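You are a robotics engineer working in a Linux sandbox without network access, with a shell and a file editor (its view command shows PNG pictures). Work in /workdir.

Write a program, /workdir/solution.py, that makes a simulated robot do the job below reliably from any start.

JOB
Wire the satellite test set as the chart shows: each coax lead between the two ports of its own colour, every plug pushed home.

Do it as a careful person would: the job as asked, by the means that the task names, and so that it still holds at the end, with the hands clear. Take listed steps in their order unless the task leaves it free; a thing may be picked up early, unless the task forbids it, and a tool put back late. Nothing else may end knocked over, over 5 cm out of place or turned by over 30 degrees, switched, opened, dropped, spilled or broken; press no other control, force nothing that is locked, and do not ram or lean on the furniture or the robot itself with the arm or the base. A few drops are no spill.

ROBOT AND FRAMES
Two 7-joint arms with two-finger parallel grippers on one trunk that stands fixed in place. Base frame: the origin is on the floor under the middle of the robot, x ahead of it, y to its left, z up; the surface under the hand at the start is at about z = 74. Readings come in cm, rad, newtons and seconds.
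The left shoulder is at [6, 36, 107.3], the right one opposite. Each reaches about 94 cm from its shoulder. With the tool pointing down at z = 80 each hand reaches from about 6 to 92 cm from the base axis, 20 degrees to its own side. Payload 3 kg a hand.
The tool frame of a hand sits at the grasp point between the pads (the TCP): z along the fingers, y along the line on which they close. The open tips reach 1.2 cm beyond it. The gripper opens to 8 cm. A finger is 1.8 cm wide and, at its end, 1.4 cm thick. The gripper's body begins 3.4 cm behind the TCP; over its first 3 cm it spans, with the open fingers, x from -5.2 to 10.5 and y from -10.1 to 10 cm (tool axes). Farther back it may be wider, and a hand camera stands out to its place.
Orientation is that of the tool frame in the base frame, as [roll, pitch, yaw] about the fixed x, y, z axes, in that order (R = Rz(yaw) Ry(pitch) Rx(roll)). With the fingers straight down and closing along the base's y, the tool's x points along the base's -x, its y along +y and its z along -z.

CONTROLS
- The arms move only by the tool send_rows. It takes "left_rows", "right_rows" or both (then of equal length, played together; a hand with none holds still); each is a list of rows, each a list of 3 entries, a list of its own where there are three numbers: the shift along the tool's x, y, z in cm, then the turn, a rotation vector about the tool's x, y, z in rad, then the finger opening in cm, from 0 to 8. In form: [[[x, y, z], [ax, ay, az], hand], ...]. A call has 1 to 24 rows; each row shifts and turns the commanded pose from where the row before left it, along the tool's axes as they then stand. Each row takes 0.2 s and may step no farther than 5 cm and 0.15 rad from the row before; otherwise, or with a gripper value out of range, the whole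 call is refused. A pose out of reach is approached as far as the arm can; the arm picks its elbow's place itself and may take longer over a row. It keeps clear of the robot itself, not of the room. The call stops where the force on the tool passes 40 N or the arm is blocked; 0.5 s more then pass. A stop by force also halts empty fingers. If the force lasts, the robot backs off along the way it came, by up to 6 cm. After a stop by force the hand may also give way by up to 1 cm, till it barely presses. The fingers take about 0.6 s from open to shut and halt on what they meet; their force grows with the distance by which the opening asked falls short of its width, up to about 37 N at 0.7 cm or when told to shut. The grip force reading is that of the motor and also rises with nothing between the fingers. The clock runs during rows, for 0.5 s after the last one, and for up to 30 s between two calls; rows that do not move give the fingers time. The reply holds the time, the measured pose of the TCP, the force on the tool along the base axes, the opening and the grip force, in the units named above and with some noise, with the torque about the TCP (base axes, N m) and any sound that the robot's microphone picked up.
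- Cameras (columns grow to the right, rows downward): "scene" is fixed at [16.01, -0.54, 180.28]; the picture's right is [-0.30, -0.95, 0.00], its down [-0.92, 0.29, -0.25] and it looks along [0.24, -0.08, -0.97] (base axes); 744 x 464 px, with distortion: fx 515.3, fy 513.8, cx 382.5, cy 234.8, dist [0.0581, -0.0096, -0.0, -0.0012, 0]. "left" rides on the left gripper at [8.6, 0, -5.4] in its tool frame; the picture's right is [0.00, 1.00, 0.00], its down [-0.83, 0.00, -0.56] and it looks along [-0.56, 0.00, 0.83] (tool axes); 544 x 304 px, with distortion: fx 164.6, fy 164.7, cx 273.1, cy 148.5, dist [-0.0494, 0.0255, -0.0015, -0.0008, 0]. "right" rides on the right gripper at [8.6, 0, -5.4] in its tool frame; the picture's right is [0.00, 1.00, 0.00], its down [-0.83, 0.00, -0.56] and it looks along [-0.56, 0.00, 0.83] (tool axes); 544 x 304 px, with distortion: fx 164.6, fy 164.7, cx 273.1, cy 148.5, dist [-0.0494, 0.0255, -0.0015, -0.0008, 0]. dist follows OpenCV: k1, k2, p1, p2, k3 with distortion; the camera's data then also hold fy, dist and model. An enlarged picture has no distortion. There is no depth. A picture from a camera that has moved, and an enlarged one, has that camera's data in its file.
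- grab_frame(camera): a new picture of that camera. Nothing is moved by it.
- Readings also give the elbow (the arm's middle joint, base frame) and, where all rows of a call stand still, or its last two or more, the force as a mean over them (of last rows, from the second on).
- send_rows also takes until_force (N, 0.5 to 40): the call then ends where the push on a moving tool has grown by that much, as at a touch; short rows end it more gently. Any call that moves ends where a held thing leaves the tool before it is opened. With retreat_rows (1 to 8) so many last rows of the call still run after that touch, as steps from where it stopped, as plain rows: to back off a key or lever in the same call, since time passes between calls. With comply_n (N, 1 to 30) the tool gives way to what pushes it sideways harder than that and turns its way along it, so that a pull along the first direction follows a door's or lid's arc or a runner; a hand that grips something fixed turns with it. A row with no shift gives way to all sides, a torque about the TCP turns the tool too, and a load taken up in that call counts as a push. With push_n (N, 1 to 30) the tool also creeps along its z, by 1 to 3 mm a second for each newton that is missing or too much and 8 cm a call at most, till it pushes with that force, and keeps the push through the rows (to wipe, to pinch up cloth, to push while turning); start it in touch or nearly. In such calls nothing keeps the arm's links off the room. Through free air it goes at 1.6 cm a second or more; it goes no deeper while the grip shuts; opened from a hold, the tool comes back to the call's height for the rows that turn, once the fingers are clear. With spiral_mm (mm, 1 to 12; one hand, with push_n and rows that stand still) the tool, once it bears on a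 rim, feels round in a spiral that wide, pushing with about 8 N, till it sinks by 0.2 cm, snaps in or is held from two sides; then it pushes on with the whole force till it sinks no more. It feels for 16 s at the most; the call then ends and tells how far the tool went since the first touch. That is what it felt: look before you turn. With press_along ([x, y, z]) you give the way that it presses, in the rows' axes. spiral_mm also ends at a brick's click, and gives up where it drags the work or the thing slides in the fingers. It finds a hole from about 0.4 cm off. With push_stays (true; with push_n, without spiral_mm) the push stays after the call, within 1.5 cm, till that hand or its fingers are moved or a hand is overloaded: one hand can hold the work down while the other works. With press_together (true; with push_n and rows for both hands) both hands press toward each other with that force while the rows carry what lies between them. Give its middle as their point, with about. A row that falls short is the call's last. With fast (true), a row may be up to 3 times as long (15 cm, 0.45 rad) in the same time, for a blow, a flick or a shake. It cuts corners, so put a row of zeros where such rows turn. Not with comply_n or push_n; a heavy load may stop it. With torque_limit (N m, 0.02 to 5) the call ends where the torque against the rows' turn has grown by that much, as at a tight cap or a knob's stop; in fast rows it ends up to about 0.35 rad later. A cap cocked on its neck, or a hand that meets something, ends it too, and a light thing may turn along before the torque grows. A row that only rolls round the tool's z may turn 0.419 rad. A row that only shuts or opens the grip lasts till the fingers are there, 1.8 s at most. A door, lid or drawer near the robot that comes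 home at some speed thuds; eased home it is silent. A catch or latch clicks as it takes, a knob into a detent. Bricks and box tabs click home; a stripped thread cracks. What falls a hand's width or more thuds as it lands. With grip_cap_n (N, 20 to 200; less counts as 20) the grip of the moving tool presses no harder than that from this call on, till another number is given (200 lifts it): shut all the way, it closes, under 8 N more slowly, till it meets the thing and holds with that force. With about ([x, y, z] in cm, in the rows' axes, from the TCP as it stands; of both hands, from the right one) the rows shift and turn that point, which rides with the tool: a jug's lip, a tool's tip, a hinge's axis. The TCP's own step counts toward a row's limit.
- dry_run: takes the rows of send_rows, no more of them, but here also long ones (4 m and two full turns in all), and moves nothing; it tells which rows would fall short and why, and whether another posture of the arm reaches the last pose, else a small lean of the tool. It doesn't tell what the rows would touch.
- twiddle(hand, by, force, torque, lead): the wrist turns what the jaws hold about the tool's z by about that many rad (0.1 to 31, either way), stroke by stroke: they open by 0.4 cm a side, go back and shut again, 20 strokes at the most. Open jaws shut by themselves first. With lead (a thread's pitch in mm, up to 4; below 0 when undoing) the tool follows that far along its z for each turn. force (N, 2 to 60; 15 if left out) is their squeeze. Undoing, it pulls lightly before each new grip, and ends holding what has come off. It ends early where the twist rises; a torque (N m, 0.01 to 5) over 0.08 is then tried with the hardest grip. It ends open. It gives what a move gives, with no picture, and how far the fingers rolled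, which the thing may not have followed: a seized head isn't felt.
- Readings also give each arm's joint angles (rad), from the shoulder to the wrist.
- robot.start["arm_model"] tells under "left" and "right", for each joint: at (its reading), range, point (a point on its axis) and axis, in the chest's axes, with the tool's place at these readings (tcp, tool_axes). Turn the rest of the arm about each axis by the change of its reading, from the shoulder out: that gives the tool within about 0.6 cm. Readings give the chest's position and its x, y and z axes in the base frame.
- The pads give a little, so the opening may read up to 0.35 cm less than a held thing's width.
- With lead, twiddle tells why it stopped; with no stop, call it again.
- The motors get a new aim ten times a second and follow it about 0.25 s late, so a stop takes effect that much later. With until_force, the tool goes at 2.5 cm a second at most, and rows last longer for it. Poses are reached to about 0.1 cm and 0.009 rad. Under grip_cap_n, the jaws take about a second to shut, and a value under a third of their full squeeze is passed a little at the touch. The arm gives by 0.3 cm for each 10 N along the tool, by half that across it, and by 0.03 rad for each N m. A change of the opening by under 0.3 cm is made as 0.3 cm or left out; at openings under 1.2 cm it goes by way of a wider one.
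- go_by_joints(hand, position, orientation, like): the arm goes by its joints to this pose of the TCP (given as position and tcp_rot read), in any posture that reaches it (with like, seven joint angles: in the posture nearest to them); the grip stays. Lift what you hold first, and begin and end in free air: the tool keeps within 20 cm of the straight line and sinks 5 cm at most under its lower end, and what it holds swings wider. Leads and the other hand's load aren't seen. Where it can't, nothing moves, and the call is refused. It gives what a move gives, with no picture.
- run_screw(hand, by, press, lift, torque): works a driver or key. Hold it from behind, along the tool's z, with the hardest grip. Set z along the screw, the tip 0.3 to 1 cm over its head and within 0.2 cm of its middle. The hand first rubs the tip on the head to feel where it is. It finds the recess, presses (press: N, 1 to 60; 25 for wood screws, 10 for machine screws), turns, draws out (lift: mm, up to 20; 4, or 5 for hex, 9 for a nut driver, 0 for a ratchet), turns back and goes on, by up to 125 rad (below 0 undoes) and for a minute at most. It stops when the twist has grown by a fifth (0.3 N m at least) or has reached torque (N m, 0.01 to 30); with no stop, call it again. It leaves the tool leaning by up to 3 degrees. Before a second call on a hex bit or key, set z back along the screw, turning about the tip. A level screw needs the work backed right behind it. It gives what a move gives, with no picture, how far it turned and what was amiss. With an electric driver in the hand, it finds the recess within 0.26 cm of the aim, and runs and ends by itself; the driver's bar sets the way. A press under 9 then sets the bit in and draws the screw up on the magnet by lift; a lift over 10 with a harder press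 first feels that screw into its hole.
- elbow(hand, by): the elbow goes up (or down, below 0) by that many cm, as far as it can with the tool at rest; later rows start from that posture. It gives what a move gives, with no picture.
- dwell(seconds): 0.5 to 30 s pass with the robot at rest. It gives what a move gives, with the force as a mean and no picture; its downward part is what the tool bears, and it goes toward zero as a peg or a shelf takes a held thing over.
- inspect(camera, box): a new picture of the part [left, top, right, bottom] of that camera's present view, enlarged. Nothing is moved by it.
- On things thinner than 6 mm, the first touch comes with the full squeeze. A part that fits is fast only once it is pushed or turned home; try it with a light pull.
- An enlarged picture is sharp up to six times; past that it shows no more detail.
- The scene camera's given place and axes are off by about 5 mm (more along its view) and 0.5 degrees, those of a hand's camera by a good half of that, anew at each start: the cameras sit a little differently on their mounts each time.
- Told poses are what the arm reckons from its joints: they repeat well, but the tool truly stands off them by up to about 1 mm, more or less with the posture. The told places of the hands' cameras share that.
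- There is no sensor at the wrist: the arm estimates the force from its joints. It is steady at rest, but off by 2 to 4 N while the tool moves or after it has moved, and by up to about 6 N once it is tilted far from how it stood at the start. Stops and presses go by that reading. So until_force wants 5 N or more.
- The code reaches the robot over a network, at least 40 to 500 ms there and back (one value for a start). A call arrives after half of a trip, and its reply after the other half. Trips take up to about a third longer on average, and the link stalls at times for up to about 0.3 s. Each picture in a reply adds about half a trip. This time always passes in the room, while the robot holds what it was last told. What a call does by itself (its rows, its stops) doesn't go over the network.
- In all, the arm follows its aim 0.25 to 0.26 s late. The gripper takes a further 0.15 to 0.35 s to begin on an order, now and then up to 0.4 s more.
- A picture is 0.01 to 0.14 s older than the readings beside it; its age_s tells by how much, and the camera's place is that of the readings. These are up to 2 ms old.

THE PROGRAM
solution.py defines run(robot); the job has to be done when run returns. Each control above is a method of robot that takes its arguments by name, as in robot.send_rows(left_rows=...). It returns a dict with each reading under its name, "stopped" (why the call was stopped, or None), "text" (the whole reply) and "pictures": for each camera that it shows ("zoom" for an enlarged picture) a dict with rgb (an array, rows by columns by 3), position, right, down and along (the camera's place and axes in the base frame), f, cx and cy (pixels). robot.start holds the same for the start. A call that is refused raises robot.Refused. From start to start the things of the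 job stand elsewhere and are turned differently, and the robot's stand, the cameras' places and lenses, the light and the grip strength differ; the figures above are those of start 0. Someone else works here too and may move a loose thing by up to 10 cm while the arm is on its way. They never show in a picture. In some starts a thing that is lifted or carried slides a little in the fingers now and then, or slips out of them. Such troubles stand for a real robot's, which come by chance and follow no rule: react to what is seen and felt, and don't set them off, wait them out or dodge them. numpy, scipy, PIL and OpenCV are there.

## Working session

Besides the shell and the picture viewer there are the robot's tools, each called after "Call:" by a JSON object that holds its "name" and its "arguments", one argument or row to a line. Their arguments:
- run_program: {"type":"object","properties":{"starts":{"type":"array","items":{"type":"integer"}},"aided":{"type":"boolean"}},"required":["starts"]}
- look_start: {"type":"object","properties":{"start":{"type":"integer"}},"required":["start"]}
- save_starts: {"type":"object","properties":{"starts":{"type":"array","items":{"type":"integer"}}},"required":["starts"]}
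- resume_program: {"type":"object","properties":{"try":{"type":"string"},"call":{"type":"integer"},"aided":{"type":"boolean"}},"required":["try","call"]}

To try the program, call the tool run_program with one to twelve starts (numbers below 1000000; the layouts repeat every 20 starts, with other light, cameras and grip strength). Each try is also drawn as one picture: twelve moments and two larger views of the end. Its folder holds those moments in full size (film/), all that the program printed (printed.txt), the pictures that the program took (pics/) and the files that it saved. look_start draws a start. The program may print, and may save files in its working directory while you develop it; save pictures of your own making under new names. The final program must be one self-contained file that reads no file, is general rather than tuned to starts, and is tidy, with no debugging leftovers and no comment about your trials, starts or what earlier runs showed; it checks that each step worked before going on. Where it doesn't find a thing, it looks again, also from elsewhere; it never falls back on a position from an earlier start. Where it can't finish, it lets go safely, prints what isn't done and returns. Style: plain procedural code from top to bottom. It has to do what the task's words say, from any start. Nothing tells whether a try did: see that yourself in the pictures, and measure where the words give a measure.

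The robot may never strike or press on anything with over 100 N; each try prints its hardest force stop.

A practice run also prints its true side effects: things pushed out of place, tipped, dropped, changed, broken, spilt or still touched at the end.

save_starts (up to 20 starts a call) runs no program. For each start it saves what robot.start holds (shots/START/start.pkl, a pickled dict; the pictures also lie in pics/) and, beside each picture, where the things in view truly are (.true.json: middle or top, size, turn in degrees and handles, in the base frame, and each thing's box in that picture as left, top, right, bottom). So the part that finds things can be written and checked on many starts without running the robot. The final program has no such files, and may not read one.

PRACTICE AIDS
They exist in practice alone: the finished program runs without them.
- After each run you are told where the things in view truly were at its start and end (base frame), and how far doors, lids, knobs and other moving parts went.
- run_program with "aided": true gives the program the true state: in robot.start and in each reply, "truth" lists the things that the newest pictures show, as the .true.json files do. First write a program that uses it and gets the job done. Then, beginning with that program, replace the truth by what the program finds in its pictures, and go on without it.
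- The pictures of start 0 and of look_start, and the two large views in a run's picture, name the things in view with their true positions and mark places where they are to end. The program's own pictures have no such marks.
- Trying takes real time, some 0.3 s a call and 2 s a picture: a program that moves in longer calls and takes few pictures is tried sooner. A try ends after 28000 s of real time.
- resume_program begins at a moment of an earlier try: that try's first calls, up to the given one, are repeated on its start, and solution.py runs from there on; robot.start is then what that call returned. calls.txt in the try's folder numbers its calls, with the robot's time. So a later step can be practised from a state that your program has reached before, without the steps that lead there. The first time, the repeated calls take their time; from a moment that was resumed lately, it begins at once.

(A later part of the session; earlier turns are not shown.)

View /workdir/v/m0.png

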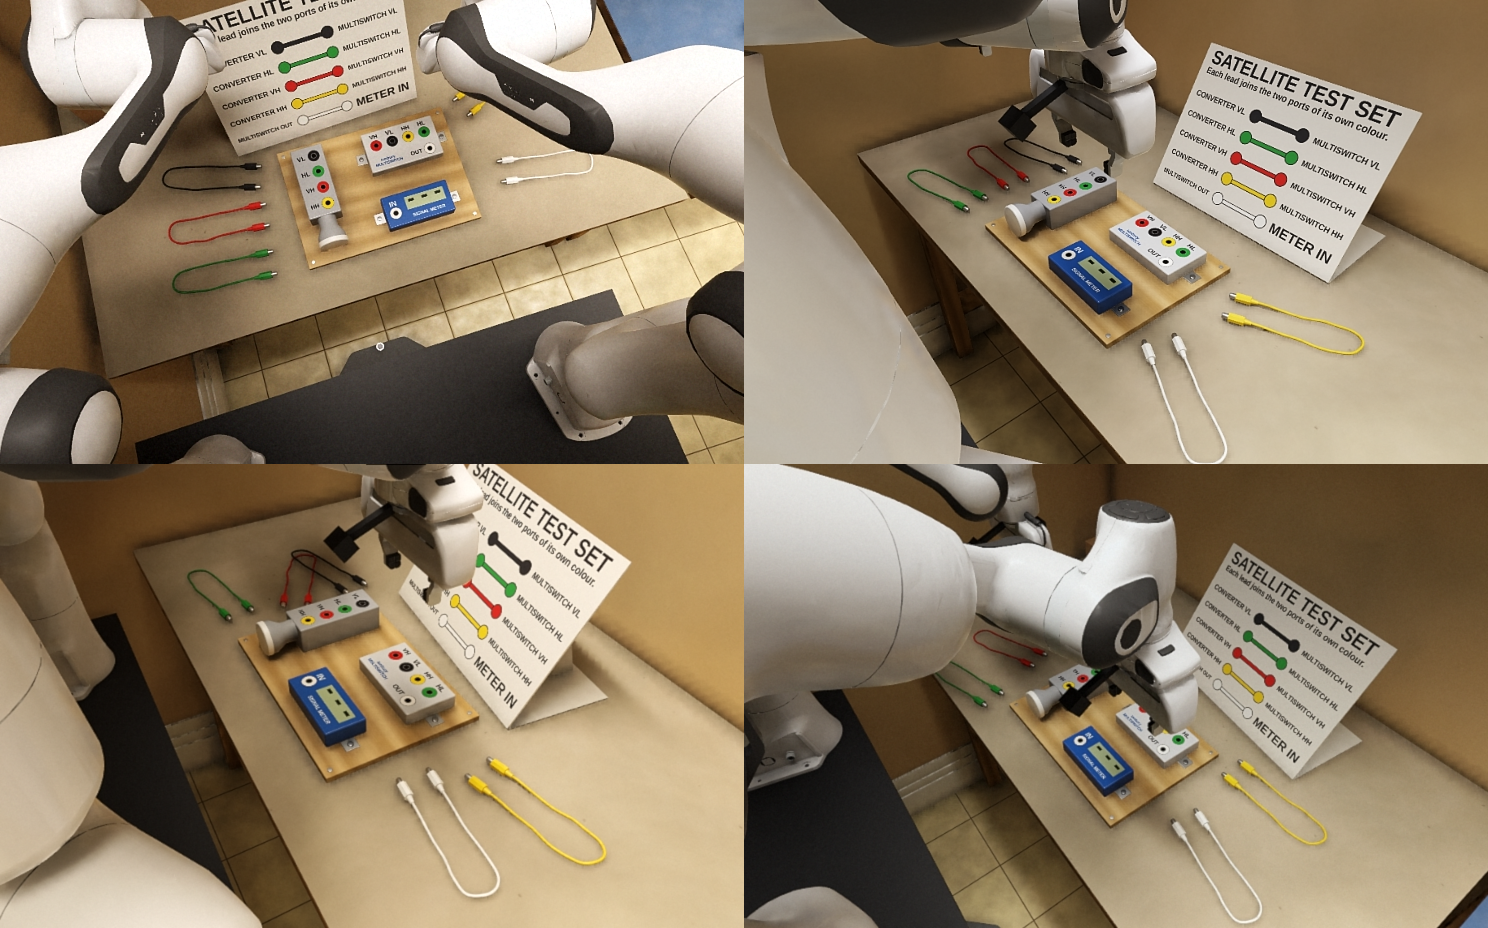

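View /workdir/v/m1.png

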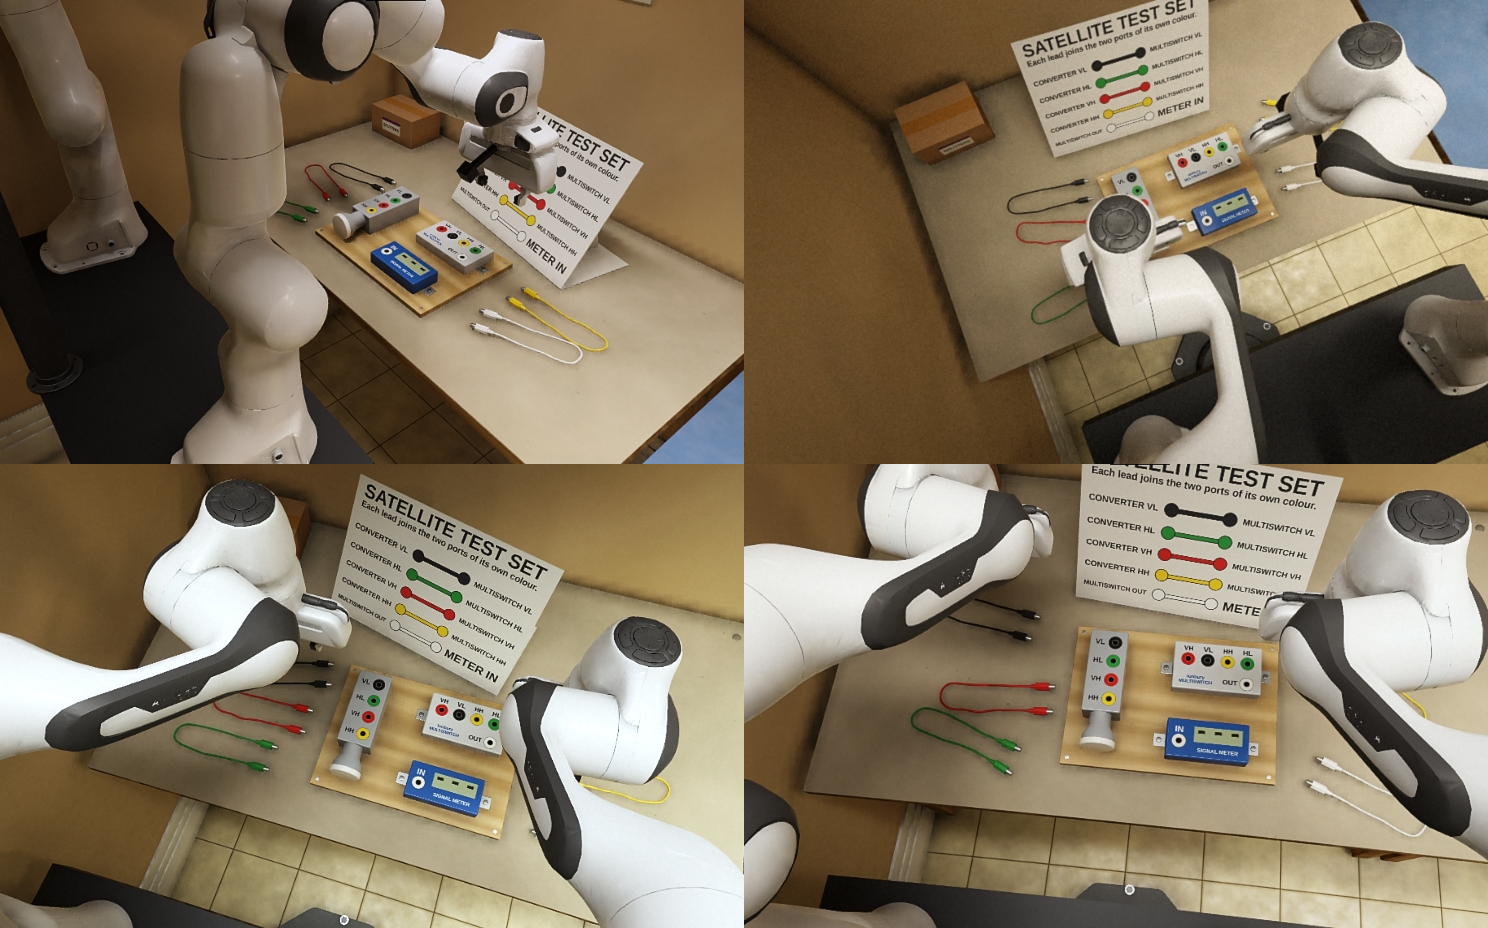

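View /workdir/v/m2.png

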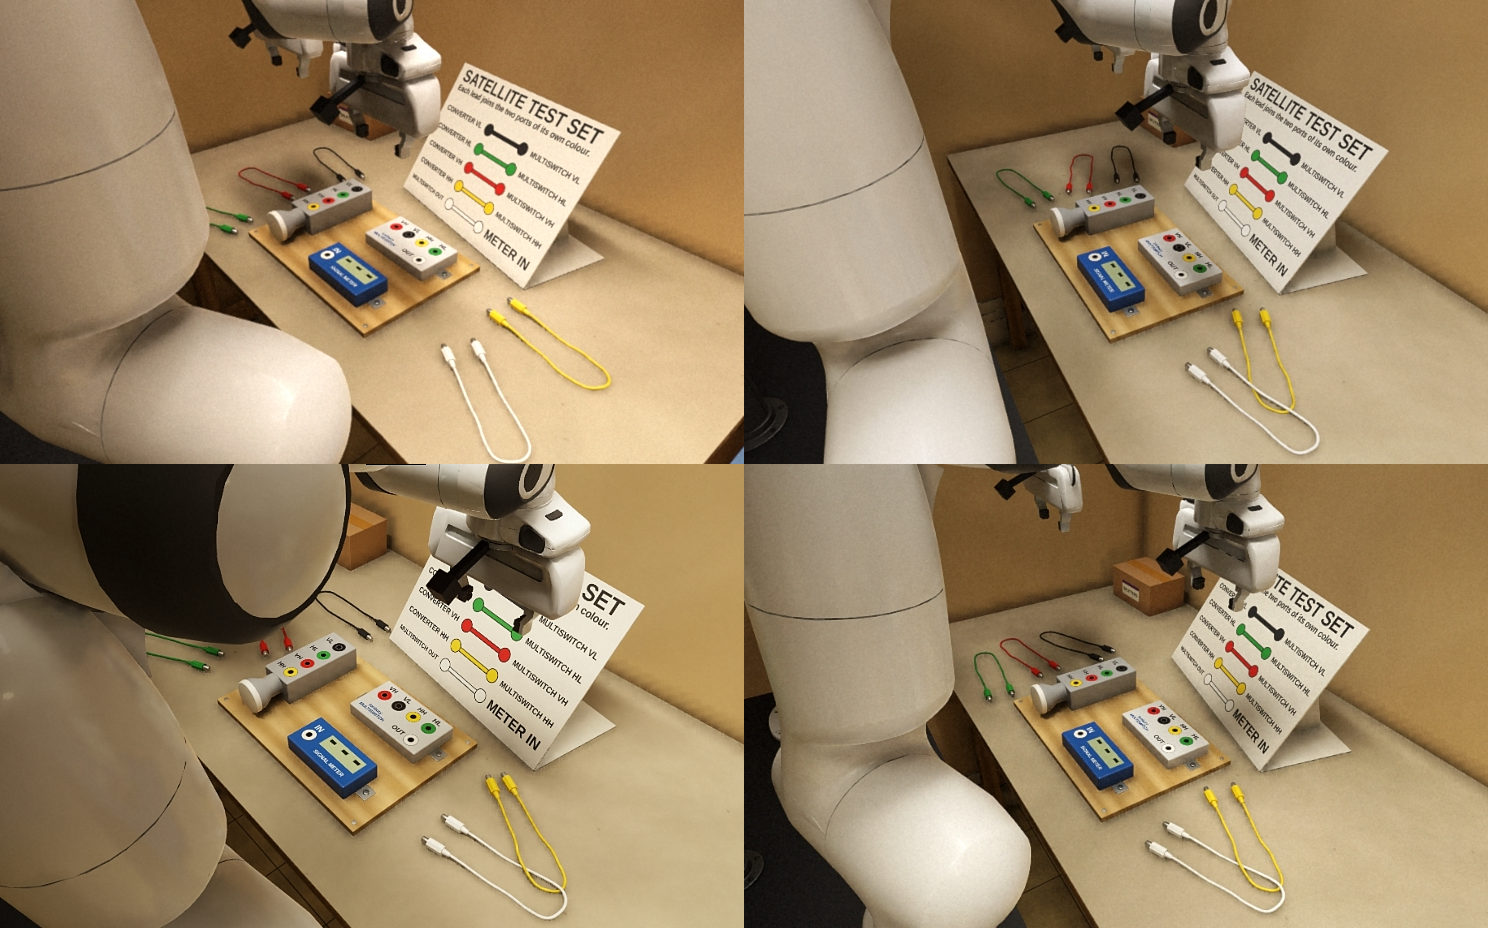

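View /workdir/v/m3.png

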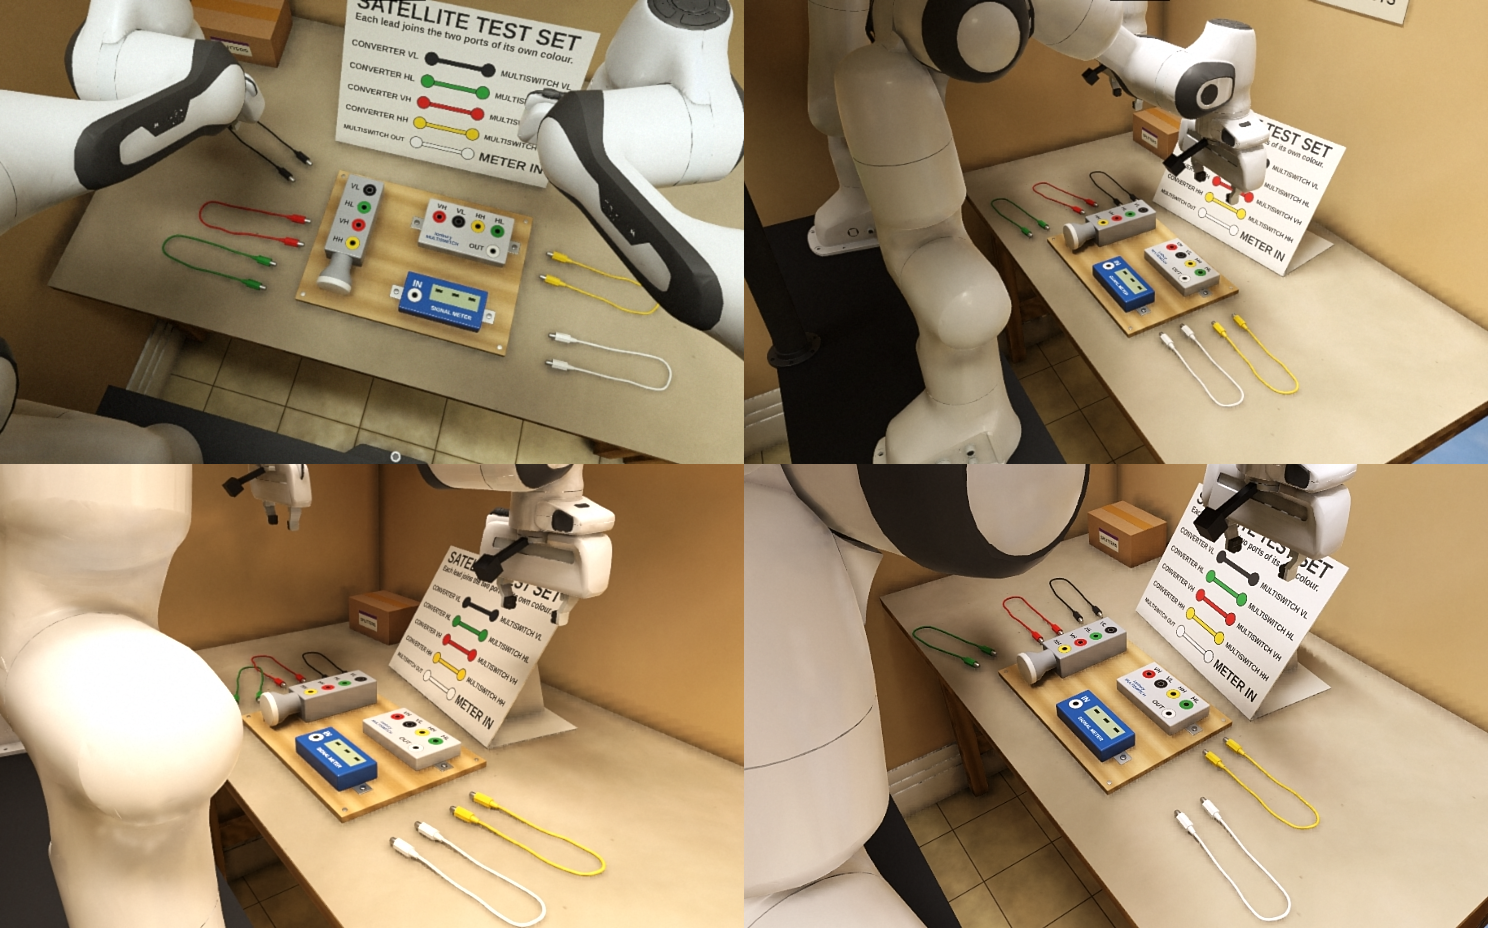

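View /workdir/v/m4.png

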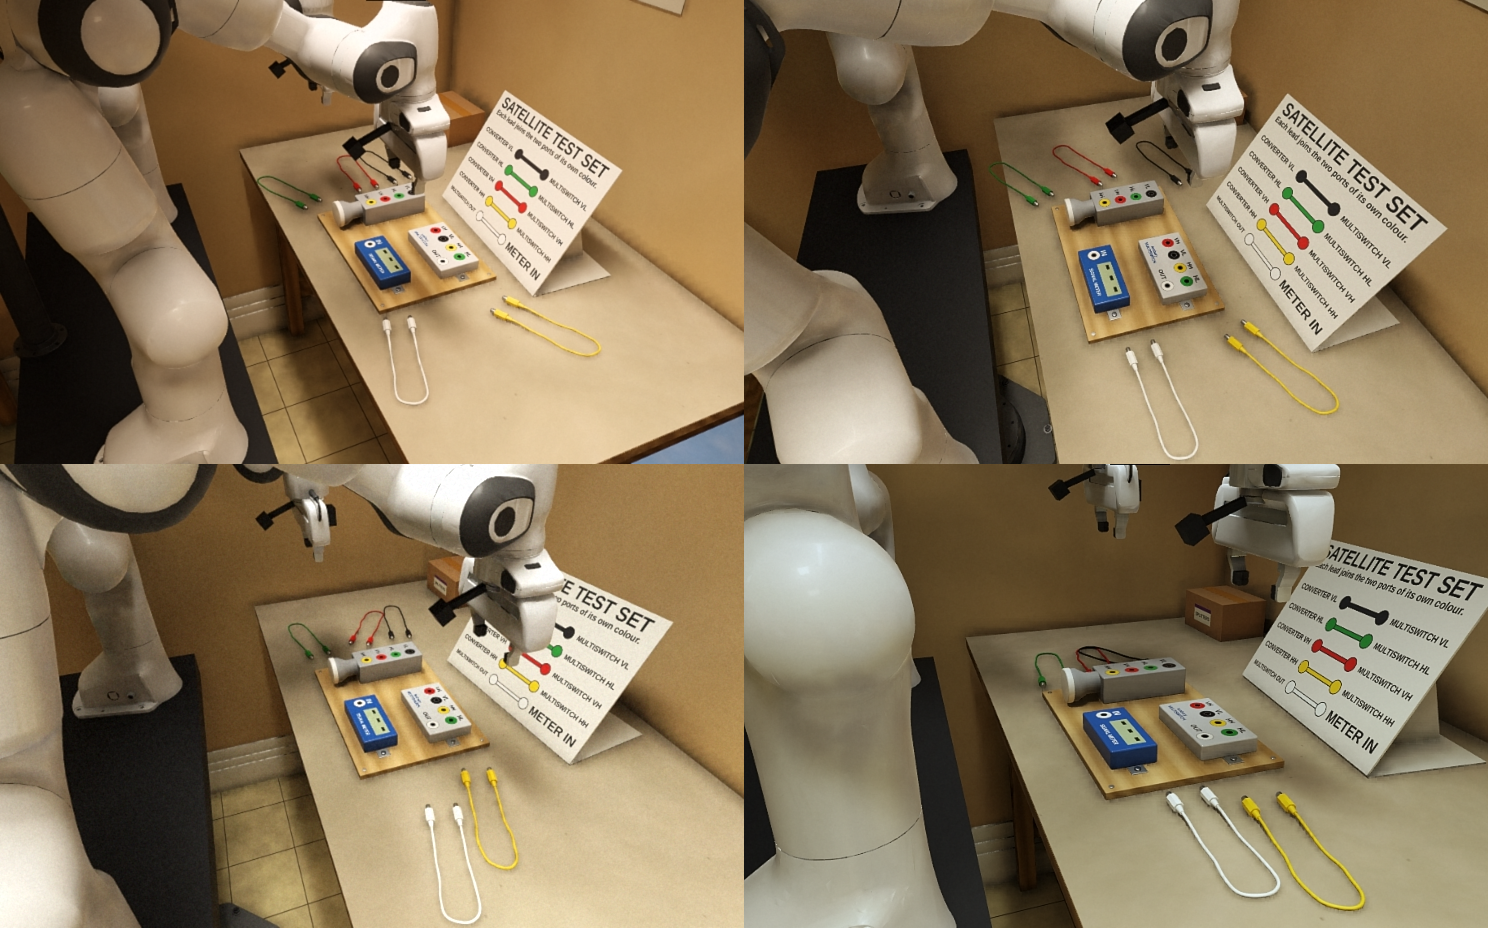

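```bash
cd /workdir; python3 -c "
import json,pickle,numpy as np
for s in range(20):
    d=pickle.load(open(f'shots/{s}/start.pkl','rb'))
    T={}
    for c in ['scene','left','right']:
        for t in json.load(open(f'shots/{s}/pics/000_{c}.true.json'))['things']:
            T[(t['name'],tuple(t['centre']))]=t
    print(s,'L',d['left_position'],'R',d['right_position'],'cam',d['pictures']['scene']['position'],d['pictures']['scene']['f'],d['pictures']['left']['f'],d['pictures']['right']['f'],d['pictures']['left']['rgb'].shape, d['chest position'])
    print('   ',' | '.join(f\"{k[0].split()[0][:3]} {k[1][0]:.0f},{k[1][1]:.0f},{k[1][2]:.1f} y{t['yaw']:.0f}\" for k,t in sorted(T.items()) if 'lead' not in k[0]))
"

```

```text
0 L [65.43, 19.46, 107.29] R [56.08, -28.26, 106.91] cam [ 16.01  -0.54 180.28] 515.3 164.6 164.6 (304, 544, 3) [-0.02, -0.01, 107.31]
    bla 60,16,74.7 y-17 | bla 64,15,74.7 y-17 | gre 40,18,74.7 y-5 | gre 45,18,74.7 y-5 | red 51,17,74.7 y-5 | red 55,16,74.7 y-5 | whi 44,-38,74.7 y-9 | whi 49,-39,74.7 y-9 | wir 78,-3,87.3 y-87 | yel 63,-36,74.7 y22 | yel 67,-34,74.7 y22
1 L [50.26, 46.17, 102.52] R [40.87, -3.48, 104.87] cam [  5.89 -53.99 140.34] 558.9 164.6 164.6 (304, 544, 3) [0.0, 0.01, 107.3]
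    bla 61,38,74.7 y13 | bla 66,39,74.7 y13 | gre 38,38,74.7 y13 | gre 43,39,74.7 y13 | red 48,40,74.7 y-1 | red 53,40,74.7 y-1 | whi 43,-14,74.7 y-23 | whi 47,-16,74.7 y-23 | yel 58,-17,74.7 y28 | yel 62,-15,74.7 y28
2 L [54.49, 40.89, 110.39] R [48.04, -6.86, 103.44] cam [ 12.88 -62.97 144.14] 617.0 164.6 164.6 (304, 544, 3) [-0.01, -0.0, 107.31]
    bla 58,36,74.7 y10 | bla 62,37,74.7 y14 | gre 34,38,74.7 y9 | gre 39,39,74.7 y9 | red 46,37,74.7 y-27 | red 50,35,74.7 y-28 | whi 42,-16,74.7 y-5 | whi 47,-16,74.7 y-5 | wir 75,7,87.3 y-96 | yel 52,-20,74.7 y13 | yel 57,-19,74.7 y13
3 L [57.55, 29.52, 99.84] R [47.83, -19.97, 104.27] cam [ 17.38 -58.09 155.65] 504.8 164.6 164.6 (304, 544, 3) [-0.01, -0.01, 107.32]
    bla 64,28,74.7 y-15 | bla 69,27,74.7 y-15 | gre 39,24,74.7 y14 | gre 44,25,74.7 y14 | red 54,29,74.7 y21 | red 58,31,74.7 y21 | whi 53,-27,74.7 y-10 | whi 58,-28,74.7 y-10 | yel 68,-25,74.7 y4 | yel 73,-25,74.7 y4
4 L [52.94, 16.75, 109.27] R [59.3, -32.01, 99.66] cam [-19.51 -95.63 156.97] 617.0 164.6 164.6 (304, 544, 3) [0.0, 0.01, 107.3]
    bla 68,16,74.7 y12 | bla 73,17,74.7 y12 | gre 44,16,74.7 y20 | gre 48,18,74.7 y20 | red 55,21,74.7 y-13 | red 59,20,74.7 y-13 | whi 50,-39,74.7 y23 | whi 55,-37,74.7 y23 | wir 86,-22,87.3 y-101 | yel 61,-38,74.7 y3 | yel 66,-38,74.7 y3
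5 L [45.41, 26.47, 105.54] R [54.7, -10.57, 102.79] cam [ 36.36  29.08 181.16] 432.3 164.6 164.6 (304, 544, 3) [0.0, 0.01, 107.31]
    bla 66,29,74.7 y-10 | bla 71,28,74.7 y-10 | gre 43,32,74.7 y7 | gre 48,33,74.7 y7 | red 56,31,74.7 y-22 | red 60,29,74.7 y-22 | whi 49,-20,74.7 y-10 | whi 54,-21,74.7 y-10 | wir 87,10,87.3 y-95 | yel 67,-23,74.7 y-31 | yel 72,-25,74.7 y-31
6 L [57.07, 12.9, 109.59] R [57.64, -31.24, 102.11] cam [ 22.59 -12.68 184.  ] 562.6 164.6 164.6 (304, 544, 3) [0.01, 0.01, 107.3]
    bla 64,14,74.7 y13 | bla 69,15,74.7 y13 | gre 44,20,74.7 y0 | gre 49,20,74.7 y0 | red 53,16,74.7 y1 | red 58,16,74.7 y1 | whi 47,-37,74.7 y-7 | whi 51,-37,74.7 y-7 | wir 87,-4,87.3 y-105 | yel 58,-40,74.7 y3 | yel 63,-40,74.7 y3
7 L [61.53, 24.74, 103.53] R [50.61, -23.53, 106.73] cam [ 13.98  -0.52 181.61] 617.0 164.6 164.6 (304, 544, 3) [-0.01, 0.01, 107.3]
    bla 62,25,74.7 y-11 | bla 67,24,74.7 y-11 | gre 37,24,74.7 y-26 | gre 41,23,74.7 y-18 | red 48,19,74.7 y3 | red 53,19,74.7 y5 | whi 39,-32,74.7 y-22 | whi 43,-33,74.7 y-22 | wir 80,-6,87.3 y-96 | yel 61,-33,74.7 y-34 | yel 65,-36,74.7 y-34
8 L [55.49, 30.17, 103.79] R [47.94, -7.3, 103.36] cam [  0.44 -65.5  137.58] 552.8 164.6 164.6 (304, 544, 3) [-0.02, -0.0, 107.33]
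    bla 66,31,74.7 y-11 | bla 71,30,74.7 y-11 | gre 36,28,74.7 y22 | gre 41,30,74.7 y22 | red 52,32,74.7 y12 | red 57,33,74.7 y12 | whi 46,-26,74.7 y-25 | whi 50,-28,74.7 y-25 | wir 80,-4,87.3 y-101 | yel 58,-25,74.7 y-4 | yel 62,-25,74.7 y-4
9 L [56.84, 39.58, 103.7] R [48.25, -5.17, 104.35] cam [  7.34 -65.77 139.39] 537.2 164.6 164.6 (304, 544, 3) [0.01, 0.01, 107.31]
    bla 59,40,74.7 y-21 | bla 63,38,74.7 y-21 | gre 36,38,74.7 y10 | gre 41,39,74.7 y10 | red 46,40,74.7 y-26 | red 51,38,74.7 y-26 | whi 42,-21,74.7 y14 | whi 47,-20,74.7 y7 | wir 78,7,87.3 y-98 | yel 55,-14,74.7 y-26 | yel 60,-16,74.7 y-26
10 L [46.85, 30.76, 105.34] R [53.74, -22.6, 107.06] cam [  0.93 -61.4  149.48] 617.0 164.6 164.6 (304, 544, 3) [0.02, -0.01, 107.31]
    bla 66,17,74.7 y-2 | bla 71,17,74.7 y-2 | gre 36,30,74.7 y25 | gre 40,32,74.7 y25 | red 48,26,74.7 y-24 | red 53,24,74.7 y-24 | whi 41,-28,74.7 y11 | whi 46,-28,74.7 y9 | wir 76,-9,87.3 y-99 | yel 56,-27,74.7 y-29 | yel 58,-28,74.7 y-23
11 L [50.23, 29.16, 107.74] R [58.73, -12.01, 105.92] cam [  6.5  -71.28 140.34] 537.6 164.6 164.6 (304, 544, 3) [-0.02, 0.03, 107.29]
    bla 57,26,74.7 y25 | bla 62,28,74.7 y25 | gre 30,24,74.7 y-8 | gre 35,24,74.7 y-8 | red 42,27,74.7 y9 | red 47,28,74.7 y9 | whi 38,-29,74.7 y23 | whi 43,-27,74.7 y23 | wir 78,-5,87.3 y-103 | yel 52,-24,74.7 y-16 | yel 56,-26,74.7 y-20
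12 L [54.58, 39.58, 103.71] R [57.91, -14.72, 109.72] cam [ 11.87   0.3  180.47] 617.0 164.6 164.6 (304, 544, 3) [-0.0, 0.0, 107.31]
    bla 62,34,74.7 y-26 | bla 66,32,74.7 y-26 | gre 39,32,74.7 y-3 | gre 44,32,74.7 y-3 | red 49,28,74.7 y3 | red 54,28,74.7 y3 | whi 40,-23,74.7 y3 | whi 44,-23,74.7 y3 | wir 82,6,87.3 y-89 | yel 54,-20,74.7 y-6 | yel 59,-20,74.7 y-6
13 L [63.16, 13.59, 103.56] R [56.54, -29.24, 102.86] cam [  -5.46 -104.28  157.36] 617.0 164.6 164.6 (304, 544, 3) [0.01, -0.01, 107.31]
    bla 61,15,74.7 y-2 | bla 66,15,74.7 y-2 | gre 36,15,74.7 y9 | gre 40,15,74.7 y9 | red 51,17,74.7 y19 | red 55,19,74.7 y19 | whi 44,-34,74.7 y-1 | whi 49,-34,74.7 y-1 | wir 83,-7,87.3 y-80 | yel 55,-36,74.7 y-3 | yel 60,-37,74.7 y-3
14 L [51.42, 33.07, 107.44] R [63.31, -22.7, 101.07] cam [  1.3  -77.95 123.78] 581.6 164.6 164.6 (304, 544, 3) [0.01, -0.01, 107.29]
    bla 56,27,74.7 y-8 | bla 61,26,74.7 y-8 | gre 36,27,74.7 y-24 | gre 40,26,74.7 y-25 | red 47,31,74.7 y4 | red 52,30,74.7 y-3 | whi 37,-29,74.7 y11 | whi 42,-28,74.7 y11 | wir 78,4,87.3 y-101 | yel 48,-28,74.7 y14 | yel 53,-26,74.7 y14
15 L [45.95, 28.69, 104.09] R [65.35, -18.44, 110.49] cam [ 11.77 -63.8  145.64] 574.6 164.6 164.6 (304, 544, 3) [0.01, 0.0, 107.29]
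    bla 67,32,74.7 y-8 | bla 72,31,74.7 y-8 | gre 41,30,74.7 y20 | gre 45,32,74.7 y20 | red 56,30,74.7 y-1 | red 61,30,74.7 y-1 | whi 50,-25,74.7 y-5 | whi 54,-26,74.7 y-5 | wir 86,4,87.3 y-98 | yel 62,-18,74.7 y2 | yel 67,-18,74.7 y2
16 L [48.88, 27.75, 102.19] R [48.34, -19.5, 105.29] cam [   7.61 -102.39  157.31] 617.0 164.6 164.6 (304, 544, 3) [-0.0, -0.01, 107.3]
    bla 67,28,74.7 y10 | bla 72,28,74.7 y10 | gre 41,25,74.7 y24 | gre 46,27,74.7 y24 | red 58,28,74.7 y-2 | red 62,28,74.7 y-2 | whi 43,-23,74.7 y-17 | whi 48,-25,74.7 y-17 | wir 84,-6,87.3 y-92 | yel 65,-29,74.7 y28 | yel 69,-27,74.7 y28
17 L [58.95, 28.54, 108.36] R [50.07, -15.44, 110.17] cam [ 25.7  -68.19 151.69] 491.2 164.6 164.6 (304, 544, 3) [-0.0, 0.02, 107.3]
    bla 65,21,74.7 y18 | bla 70,22,74.7 y18 | gre 30,23,74.7 y30 | gre 34,25,74.7 y30 | red 46,26,74.7 y28 | red 50,28,74.7 y28 | whi 40,-24,74.7 y3 | whi 45,-24,74.7 y3 | wir 80,-10,87.3 y-87 | yel 59,-27,74.7 y26 | yel 63,-25,74.7 y26
18 L [47.06, 32.92, 103.55] R [64.42, -14.84, 102.48] cam [ 26.58 -69.59 139.52] 484.2 164.6 164.6 (304, 544, 3) [-0.01, -0.01, 107.31]
    bla 67,40,74.7 y-12 | bla 72,39,74.7 y-12 | gre 44,37,74.7 y9 | gre 49,38,74.7 y9 | red 57,41,74.7 y-31 | red 61,38,74.7 y-31 | whi 52,-22,74.7 y-16 | whi 57,-23,74.7 y-16 | wir 88,3,87.3 y-82 | yel 62,-16,74.7 y-17 | yel 66,-17,74.7 y-17
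19 L [48.55, 23.64, 103.1] R [52.79, -20.65, 101.77] cam [ 12.71 -85.6  118.23] 617.0 164.6 164.6 (304, 544, 3) [0.02, -0.0, 107.32]
    bla 55,26,74.7 y23 | bla 59,28,74.7 y25 | gre 35,25,74.7 y-8 | gre 40,24,74.7 y-8 | red 45,26,74.7 y-4 | red 50,26,74.7 y-12 | whi 41,-24,74.7 y-2 | whi 46,-24,74.7 y-2 | wir 81,-6,87.3 y-96 | yel 50,-28,74.7 y-7 | yel 55,-28,74.7 y-7
```

```bash
cd /workdir; cat > lib0.py <<'EOF'
import numpy as np, cv2, pickle, os, time
from scipy.spatial.transform import Rotation as Rot
np.set_printoptions(precision=2, suppress=True, linewidth=200)
S = {}
def note(r):
    S['r'] = r
    return r
def pose(h):
    r = S['r']
    return np.array(r[h+'_position'], float), Rot.from_euler('xyz', r[h+'_tcp_rot']).as_matrix()
def frame(az, tilt):
    """tool x (camera side) points to azimuth az when tilt=0; tilt>0 leans the hand towards the camera side (camera goes down)"""
    a = np.radians(az); t = np.radians(tilt)
    h = np.array([np.cos(a), np.sin(a), 0]); up = np.array([0, 0, 1.])
    z = -up*np.cos(t) - h*np.sin(t); x = h*np.cos(t) - up*np.sin(t)
    return np.column_stack([x, np.cross(z, x), z])
def rows_to(p0, R0, p, R, w, step=4.5, turn=0.14):
    rv = Rot.from_matrix(R0.T@R).as_rotvec()
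    n = max(1, int(np.ceil(max(np.linalg.norm(p-p0)/step, np.linalg.norm(rv)/turn))))
    out = []
    for i in range(n):
        Ri = R0@Rot.from_rotvec(rv*i/n).as_matrix()
        out.append([(Ri.T@(p-p0)/n).tolist(), (rv/n).tolist(), w])
    return out
def move(robot, h, p, R, w, step=4.5, turn=0.14, **kw):
    p0, R0 = pose(h)
    p = np.array(p, float)
    rows = rows_to(p0, R0, p, R, w, step, turn)
    for i in range(0, len(rows), 24):
        r = note(robot.send_rows(**{h+'_rows': rows[i:i+24]}, **kw))
        if r['stopped']: break
    p1, R1 = pose(h)
    print(h, 'at', p1, 'err', p1-p, round(float(Rot.from_matrix(R.T@R1).magnitude()), 3), 'F', r[h+'_wrist_force'], 'w', r[h+'_gripper_width'], r['stopped'], 'q', r[h+'_joint angles'])
    return r
def project(c, P):
    P = np.atleast_2d(P) - c['position']
    x = P@c['right']/(P@c['along']); y = P@c['down']/(P@c['along'])
    if c.get('dist') is not None:
        k1, k2, p1, p2, k3 = c['dist']; r2 = x*x+y*y; g = 1+k1*r2+k2*r2*r2+k3*r2**3
        x, y = x*g+2*p1*x*y+p2*(r2+2*x*x), y*g+p1*(r2+2*y*y)+2*p2*x*y
    return np.column_stack([c['cx']+c['f']*x, c['cy']+c.get('fy', c['f'])*y])
def zoom(robot, cam, P, half, c=None):
    c = c or S['r']['pictures'][cam]
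    u, v = project(c, P)[0]
    r = robot.inspect(camera=cam, box=[int(u-half*1.5), int(v-half), int(u+half*1.5), int(v+half)])
    return r
EOF
cat > ex1.py <<'EOF'
def run(robot):
    note(robot.start)
    print(os.getcwd(), os.listdir('.'))
    print(robot.start.get('truth'))
    t=time.time()
    r = move(robot, 'right', [45, -45, 105], frame(180, 0), 8)
    print(r['text']); print(r.keys(), r['pictures'].keys(), time.time()-t)
    r = move(robot, 'left', [50, -8, 95], frame(180, -20), 8)
    r = note(robot.grab_frame(camera='left')); print(r['text'], r.keys(), time.time()-t)
    c = r['pictures']['left']
    r = zoom(robot, 'left', [53, -10, 77], 70, c); print(r['text'], {k: (v.shape if k=='rgb' else v) for k, v in r['pictures']['zoom'].items()}, time.time()-t)
    r = zoom(robot, 'left', [57, 2, 79], 30, c); print({k: (v.shape if k=='rgb' else v) for k, v in r['pictures']['zoom'].items()}, time.time()-t)
    r = move(robot, 'left', [54, 17, 84], frame(180, -20), 8)
    r = note(robot.grab_frame(camera='left')); c = r['pictures']['left']
    r = zoom(robot, 'left', [53, 17, 74.7], 40, c)
    r = move(robot, 'left', [50, 15, 100], frame(180, 0), 2)
    r = move(robot, 'right', [50, -15, 100], frame(270, -56), 8)
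    r = note(robot.grab_frame(camera='right')); c = r['pictures']['right']
    r = zoom(robot, 'right', [50, 15, 104], 60, c)
    r = move(robot, 'left', [50, 15, 100], frame(270, 0), 2)
    r = zoom(robot, 'right', [50, 15, 104], 60, c)
    r = move(robot, 'left', [50, 15, 100], frame(180, 0), 2)
    r = move(robot, 'left', [50, 15, 100], frame(90, 0), 2)
    r = zoom(robot, 'right', [50, 15, 104], 60, c)
    print(time.time()-t)
EOF
cat lib0.py ex1.py > solution.py
```

```text
(no output)
```

Call:
{"name": "run_program", "arguments": {
  "starts": [0],
  "aided": true
}}

```text
start 0: the program crashed; ended at 8 s after 5 calls; force stops 0; side effects: none; picture: runs/002_start0/film.png
truly, at the start (base frame, cm): black coax lead middle [65.3, 26.2, 74.3]; black coax plug middle [59.9, 16.4, 74.7], turned -17.0 degrees; black coax plug middle [64.5, 15.1, 74.7], turned -17.0 degrees; green coax lead middle [43.4, 28.6, 74.3]; green coax plug middle [40.0, 18.0, 74.7], turned -5.0 degrees; green coax plug middle [44.8, 17.6, 74.7], turned -5.0 degrees; red coax lead middle [54.0, 27.5, 74.3]; red coax plug middle [50.6, 16.8, 74.7], turned -5.0 degrees; red coax plug middle [55.4, 16.4, 74.7], turned -5.0 degrees; yellow coax lead middle [69.0, -45.4, 74.3]; yellow coax plug middle [62.6, -36.2, 74.7], turned 22.0 degrees; yellow coax plug middle [67.1, -34.4, 74.7], turned 22.0 degrees; white coax lead middle [45.0, -49.2, 74.3]; white coax plug middle [44.4, -38.0, 74.7], turned -9.0 degrees; white coax plug middle [49.1, -38.8, 74.7], turned -9.0 degrees; wiring chart middle [78.2, -3.4, 87.3], turned -87.0 degrees
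truly, at the end (base frame, cm): black coax lead middle [65.3, 26.2, 74.3]; black coax plug middle [59.9, 16.4, 74.7], turned -17.0 degrees; black coax plug middle [64.5, 15.1, 74.7], turned -17.0 degrees; green coax lead middle [43.4, 28.6, 74.3]; green coax plug middle [40.0, 18.0, 74.7], turned -5.0 degrees; green coax plug middle [44.8, 17.6, 74.7], turned -5.0 degrees; red coax lead middle [54.0, 27.5, 74.3]; red coax plug middle [50.6, 16.8, 74.7], turned -5.0 degrees; red coax plug middle [55.4, 16.4, 74.7], turned -5.0 degrees; yellow coax lead middle [69.0, -45.4, 74.3]; yellow coax plug middle [62.6, -36.2, 74.7], turned 22.0 degrees; yellow coax plug middle [67.1, -34.4, 74.7], turned 22.0 degrees; white coax lead middle [45.0, -49.2, 74.3]; white coax plug middle [44.4, -38.0, 74.7], turned -9.0 degrees; white coax plug middle [49.1, -38.8, 74.7], turned -9.0 degrees; wiring chart middle [78.2, -3.4, 87.3], turned -87.0 degrees
dth: 7.99
left_finger_force: 0.2
left_joint angles: [0.19, 0.208, 0.087, 1.794, -0.019, 1.14, 0.284]
left_elbow: [20.1, 32.5, 136.49]
right_position: [45.07, -44.91, 105.03]
right_tcp_rot: [-3.141, 0.0, 3.142]
right_wrist_force: [0.0, -1.3, -0.7]
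right_ft_torque: [-0.03, 0.14, -0.1]
right_gripper_width: 7.99
right_finger_force: 0.1
right_joint angles: [-0.063, -0.429, -0.155, 2.564, -0.077, 1.004, -0.162]
right_elbow: [0.2, -36.89, 139.42]
right joints allow a turn about the tool's z of: [3.142, -4.189]
chest position: [-0.03, -0.01, 107.31]
chest axes: [[1.0, 0.0, 0.0001], [0.0, 1.0, 0.0], [-0.0001, 0.0, 1.0]]
dict_keys(['stopped', 'text', 't', 'left_position', 'left_tcp_rot', 'left_wrist_force', 'left_ft_torque', 'left_gripper_width', 'left_finger_force', 'left_joint angles', 'left_elbow', 'right_position', 'right_tcp_rot', 'right_wrist_force', 'right_ft_torque', 'right_gripper_width', 'right_finger_force', 'right_joint angles', 'right_elbow', "right joints allow a turn about the tool's z of", 'chest position', 'chest axes', 'truth', 'pictures']) dict_keys([]) 2.2401516437530518
left at [49.98 -7.96 94.98] err [-0.02  0.04 -0.02] 0.005 F [1.0, -1.9, 1.5] w 7.99 None q [0.482, 0.513, 0.284, 1.66, 0.098, 1.244, 0.702]
taken dict_keys(['stopped', 'text', 'taken', 'truth', 'pictures']) 6.704298973083496
2.15 times; it has an f, cx and cy of its own {'position': array([ 43.65,  -7.95, 102.95]), 'right': array([ 0.,  1., -0.]), 'down': array([ 0.97, -0.  ,  0.25]), 'along': array([ 0.25, -0.  , -0.97]), 'f': 353.6, 'cx': 298.4, 'cy': 118.7, 'age_s': 0.045, 'rgb': (307, 544, 3)} 8.43983006477356
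{'position': array([ 43.65,  -7.95, 102.95]), 'right': array([ 0.,  1., -0.]), 'down': array([ 0.97, -0.  ,  0.25]), 'along': array([ 0.25, -0.  , -0.97]), 'f': 817.3, 'cx': -36.9, 'cy': -62.3, 'age_s': 0.016, 'rgb': (307, 544, 3)} 9.965447664260864
Traceback (most recent call last):
  File "solution.py", line 59, in run
    r = move(robot, 'left', [54, 17, 84], frame(180, -20), 8)
  File "solution.py", line 26, in move
    p0, R0 = pose(h)
             ~~~~^^^
  File "solution.py", line 10, in pose
    return np.array(r[h+'_position'], float), Rot.from_euler('xyz', r[h+'_tcp_rot']).as_matrix()
                    ~^^^^^^^^^^^^^^^
KeyError: 'left_position'
```

```bash
cd /workdir; sed -i "s/^    S\['r'\] = r/    S['r'] = {**S.get('r', {}), **r}/" lib0.py; cat lib0.py ex1.py > solution.py; ls runs/002_start0 runs/002_start0/*/; cat runs/002_start0/calls.txt; head -c 600 runs/002_start0/printed.txt
```

```text
runs/002_start0:
calls.txt
film
film.png
pics
printed.txt
solution.py

runs/002_start0/film/:
00_0s.png
01_0s.png
02_0s.png
03_5s.png
04_5s.png
05_5s.png
06_5s.png
07_5s.png
08_5s.png
09_8s.png
10_8s.png
11_8s.png

runs/002_start0/pics/:
000_left.json
000_left.png
000_right.json
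000_right.png
000_scene.json
000_scene.png
004_left.json
004_left.png
005_zoom.json
005_zoom.png
006_zoom.json
006_zoom.png
1 2.6 s send_rows
2 5.2 s send_rows
3 5.7 s grab_frame
4 6.4 s inspect
5 7.2 s inspect
/workdir/runs/002_start0 ['.link', 'solution.py', 'printed.txt', 'pics']
[{'name': 'black coax lead', 'centre': [65.3, 26.2, 74.3], 'corners': [[60.5, 18.5, 74.7], [65.1, 17.1, 74.7], [68.9, 32.6, 74.2], [66.3, 33.9, 74.2]], 'top_z': 74.7}, {'name': 'black coax plug', 'centre': [59.9, 16.4, 74.7], 'size': [1.5, 1.5, 4.7], 'yaw': -17.0, 'tilt': 90, 'foot_top_z': [73.7, 75.7]}, {'name': 'black coax plug', 'centre': [64.5, 15.1, 74.7], 'size': [1.5, 1.5, 4.7], 'yaw': -17.0, 'tilt': 90, 'foot_top_z': [73.7, 75.7]}, {'name': 'green coax lead', 'centre': [43.4, 28.6, 74.3], 'corners': [[40.2, 20.1, 
```

Call:
{"name": "run_program", "arguments": {
  "starts": [0]
}}

```text
start 0: the program crashed; ended at 20 s after 12 calls; force stops 0; side effects: none; picture: runs/003_start0/film.png
truly, at the start (base frame, cm): black coax lead middle [65.3, 26.2, 74.3]; black coax plug middle [59.9, 16.4, 74.7], turned -17.0 degrees; black coax plug middle [64.5, 15.1, 74.7], turned -17.0 degrees; green coax lead middle [43.4, 28.6, 74.3]; green coax plug middle [40.0, 18.0, 74.7], turned -5.0 degrees; green coax plug middle [44.8, 17.6, 74.7], turned -5.0 degrees; red coax lead middle [54.0, 27.5, 74.3]; red coax plug middle [50.6, 16.8, 74.7], turned -5.0 degrees; red coax plug middle [55.4, 16.4, 74.7], turned -5.0 degrees; yellow coax lead middle [69.0, -45.4, 74.3]; yellow coax plug middle [62.6, -36.2, 74.7], turned 22.0 degrees; yellow coax plug middle [67.1, -34.4, 74.7], turned 22.0 degrees; white coax lead middle [45.0, -49.2, 74.3]; white coax plug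 middle [44.4, -38.0, 74.7], turned -9.0 degrees; white coax plug middle [49.1, -38.8, 74.7], turned -9.0 degrees; wiring chart middle [78.2, -3.4, 87.3], turned -87.0 degrees
truly, at the end (base frame, cm): black coax lead middle [65.3, 26.2, 74.3]; black coax plug middle [59.9, 16.4, 74.7], turned -17.0 degrees; black coax plug middle [64.5, 15.1, 74.7], turned -17.0 degrees; green coax lead middle [43.4, 28.6, 74.3]; green coax plug middle [40.0, 18.0, 74.7], turned -5.0 degrees; green coax plug middle [44.8, 17.6, 74.7], turned -5.0 degrees; red coax lead middle [54.0, 27.5, 74.3]; red coax plug middle [50.6, 16.8, 74.7], turned -5.0 degrees; red coax plug middle [55.4, 16.4, 74.7], turned -5.0 degrees; yellow coax lead middle [69.0, -45.4, 74.3]; yellow coax plug middle [62.6, -36.2, 74.7], turned 22.0 degrees; yellow coax plug middle [67.1, -34.4, 74.7], turned 22.0 degrees; white coax lead middle [45.0, -49.2, 74.3]; white coax plug middle [44.4, -38.0, 74.7], turned -9.0 degrees; white coax plug middle [49.1, -38.8, 74.7], turned -9.0 degrees; wiring chart middle [78.2, -3.4, 87.3], turned -87.0 degrees
 [3.142, -4.189]
chest position: [-0.01, -0.0, 107.31]
chest axes: [[1.0, 0.0, -0.0001], [0.0, 1.0, -0.0001], [0.0001, 0.0001, 1.0]]
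dict_keys(['stopped', 'text', 't', 'left_position', 'left_tcp_rot', 'left_wrist_force', 'left_ft_torque', 'left_gripper_width', 'left_finger_force', 'left_joint angles', 'left_elbow', 'right_position', 'right_tcp_rot', 'right_wrist_force', 'right_ft_torque', 'right_gripper_width', 'right_finger_force', 'right_joint angles', 'right_elbow', "right joints allow a turn about the tool's z of", 'chest position', 'chest axes', 'pictures']) dict_keys([]) 2.0232529640197754
left at [50.02 -7.89 95.05] err [0.02 0.11 0.05] 0.008 F [0.6, -2.0, 0.3] w 7.99 None q [0.48, 0.51, 0.283, 1.665, 0.103, 1.239, 0.703]
taken dict_keys(['stopped', 'text', 'taken', 'pictures']) 7.011446714401245
2.15 times; it has an f, cx and cy of its own {'position': array([ 43.66,  -7.97, 103.01]), 'right': array([-0.,  1., -0.]), 'down': array([0.97, 0.  , 0.25]), 'along': array([ 0.25, -0.  , -0.97]), 'f': 353.6, 'cx': 298.3, 'cy': 120.9, 'age_s': 0.018, 'rgb': (307, 544, 3)} 8.952782154083252
{'position': array([ 43.66,  -7.97, 103.01]), 'right': array([-0.,  1., -0.]), 'down': array([0.97, 0.  , 0.25]), 'along': array([ 0.25, -0.  , -0.97]), 'f': 817.3, 'cx': -36.9, 'cy': -57.1, 'age_s': 0.033, 'rgb': (307, 544, 3)} 10.39431643486023
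left at [54.09 16.8  84.03] err [ 0.09 -0.2   0.03] 0.01 F [1.5, 1.2, 0.6] w 7.99 None q [0.209, 0.44, 0.141, 2.072, 0.063, 0.969, 0.298]
left at [ 50.1   15.16 100.02] err [0.1  0.16 0.02] 0.006 F [-0.4, -1.4, 0.8] w 2.0 None q [0.26, -0.086, 0.18, 2.365, 0.019, 0.864, 0.431]
right at [ 49.71 -17.16 100.37] err [-0.29 -2.16  0.37] 0.132 F [-2.1, -0.7, -1.4] w 7.99 None q [0.351, 0.244, 0.342, 2.009, -0.682, 1.653, -0.506]
Traceback (most recent call last):
  File "solution.py", line 65, in run
    r = zoom(robot, 'right', [50, 15, 104], 60, c)
  File "solution.py", line 45, in zoom
    r = robot.inspect(camera=cam, box=[int(u-half*1.5), int(v-half), int(u+half*1.5), int(v+half)])
Refused: -9507 is not a number from 0 to 544
```

```bash
cd /workdir; cat > mont.py <<'EOF'
import sys
from PIL import Image, ImageDraw
def mont(files, out, cols=2, scale=1.0):
    ims=[Image.open(f).convert('RGB') for f in files]
    ims=[i.resize((int(i.width*scale),int(i.height*scale)),Image.LANCZOS) for i in ims]
    w=max(i.width for i in ims); h=max(i.height for i in ims)
    M=Image.new('RGB',(w*cols,h*((len(ims)+cols-1)//cols)))
    d=ImageDraw.Draw(M)
    for k,(i,f) in enumerate(zip(ims,files)):
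        M.paste(i,((k%cols)*w,(k//cols)*h)); d.text(((k%cols)*w+3,(k//cols)*h+3),f.split('/')[-1],fill=(255,0,255))
    M.save(out)
if __name__=='__main__':
    mont(sys.argv[4:],sys.argv[1],int(sys.argv[2]),float(sys.argv[3]))
EOF
ls runs/003_start0/pics/*.png; python3 mont.py v/a.png 2 1.4 $(ls runs/003_start0/pics/*.png | tail -n +4)
```

```text
runs/003_start0/pics/000_left.png
runs/003_start0/pics/000_right.png
runs/003_start0/pics/000_scene.png
runs/003_start0/pics/004_left.png
runs/003_start0/pics/005_zoom.png
runs/003_start0/pics/006_zoom.png
runs/003_start0/pics/009_left.png
runs/003_start0/pics/010_zoom.png
runs/003_start0/pics/014_right.png
```

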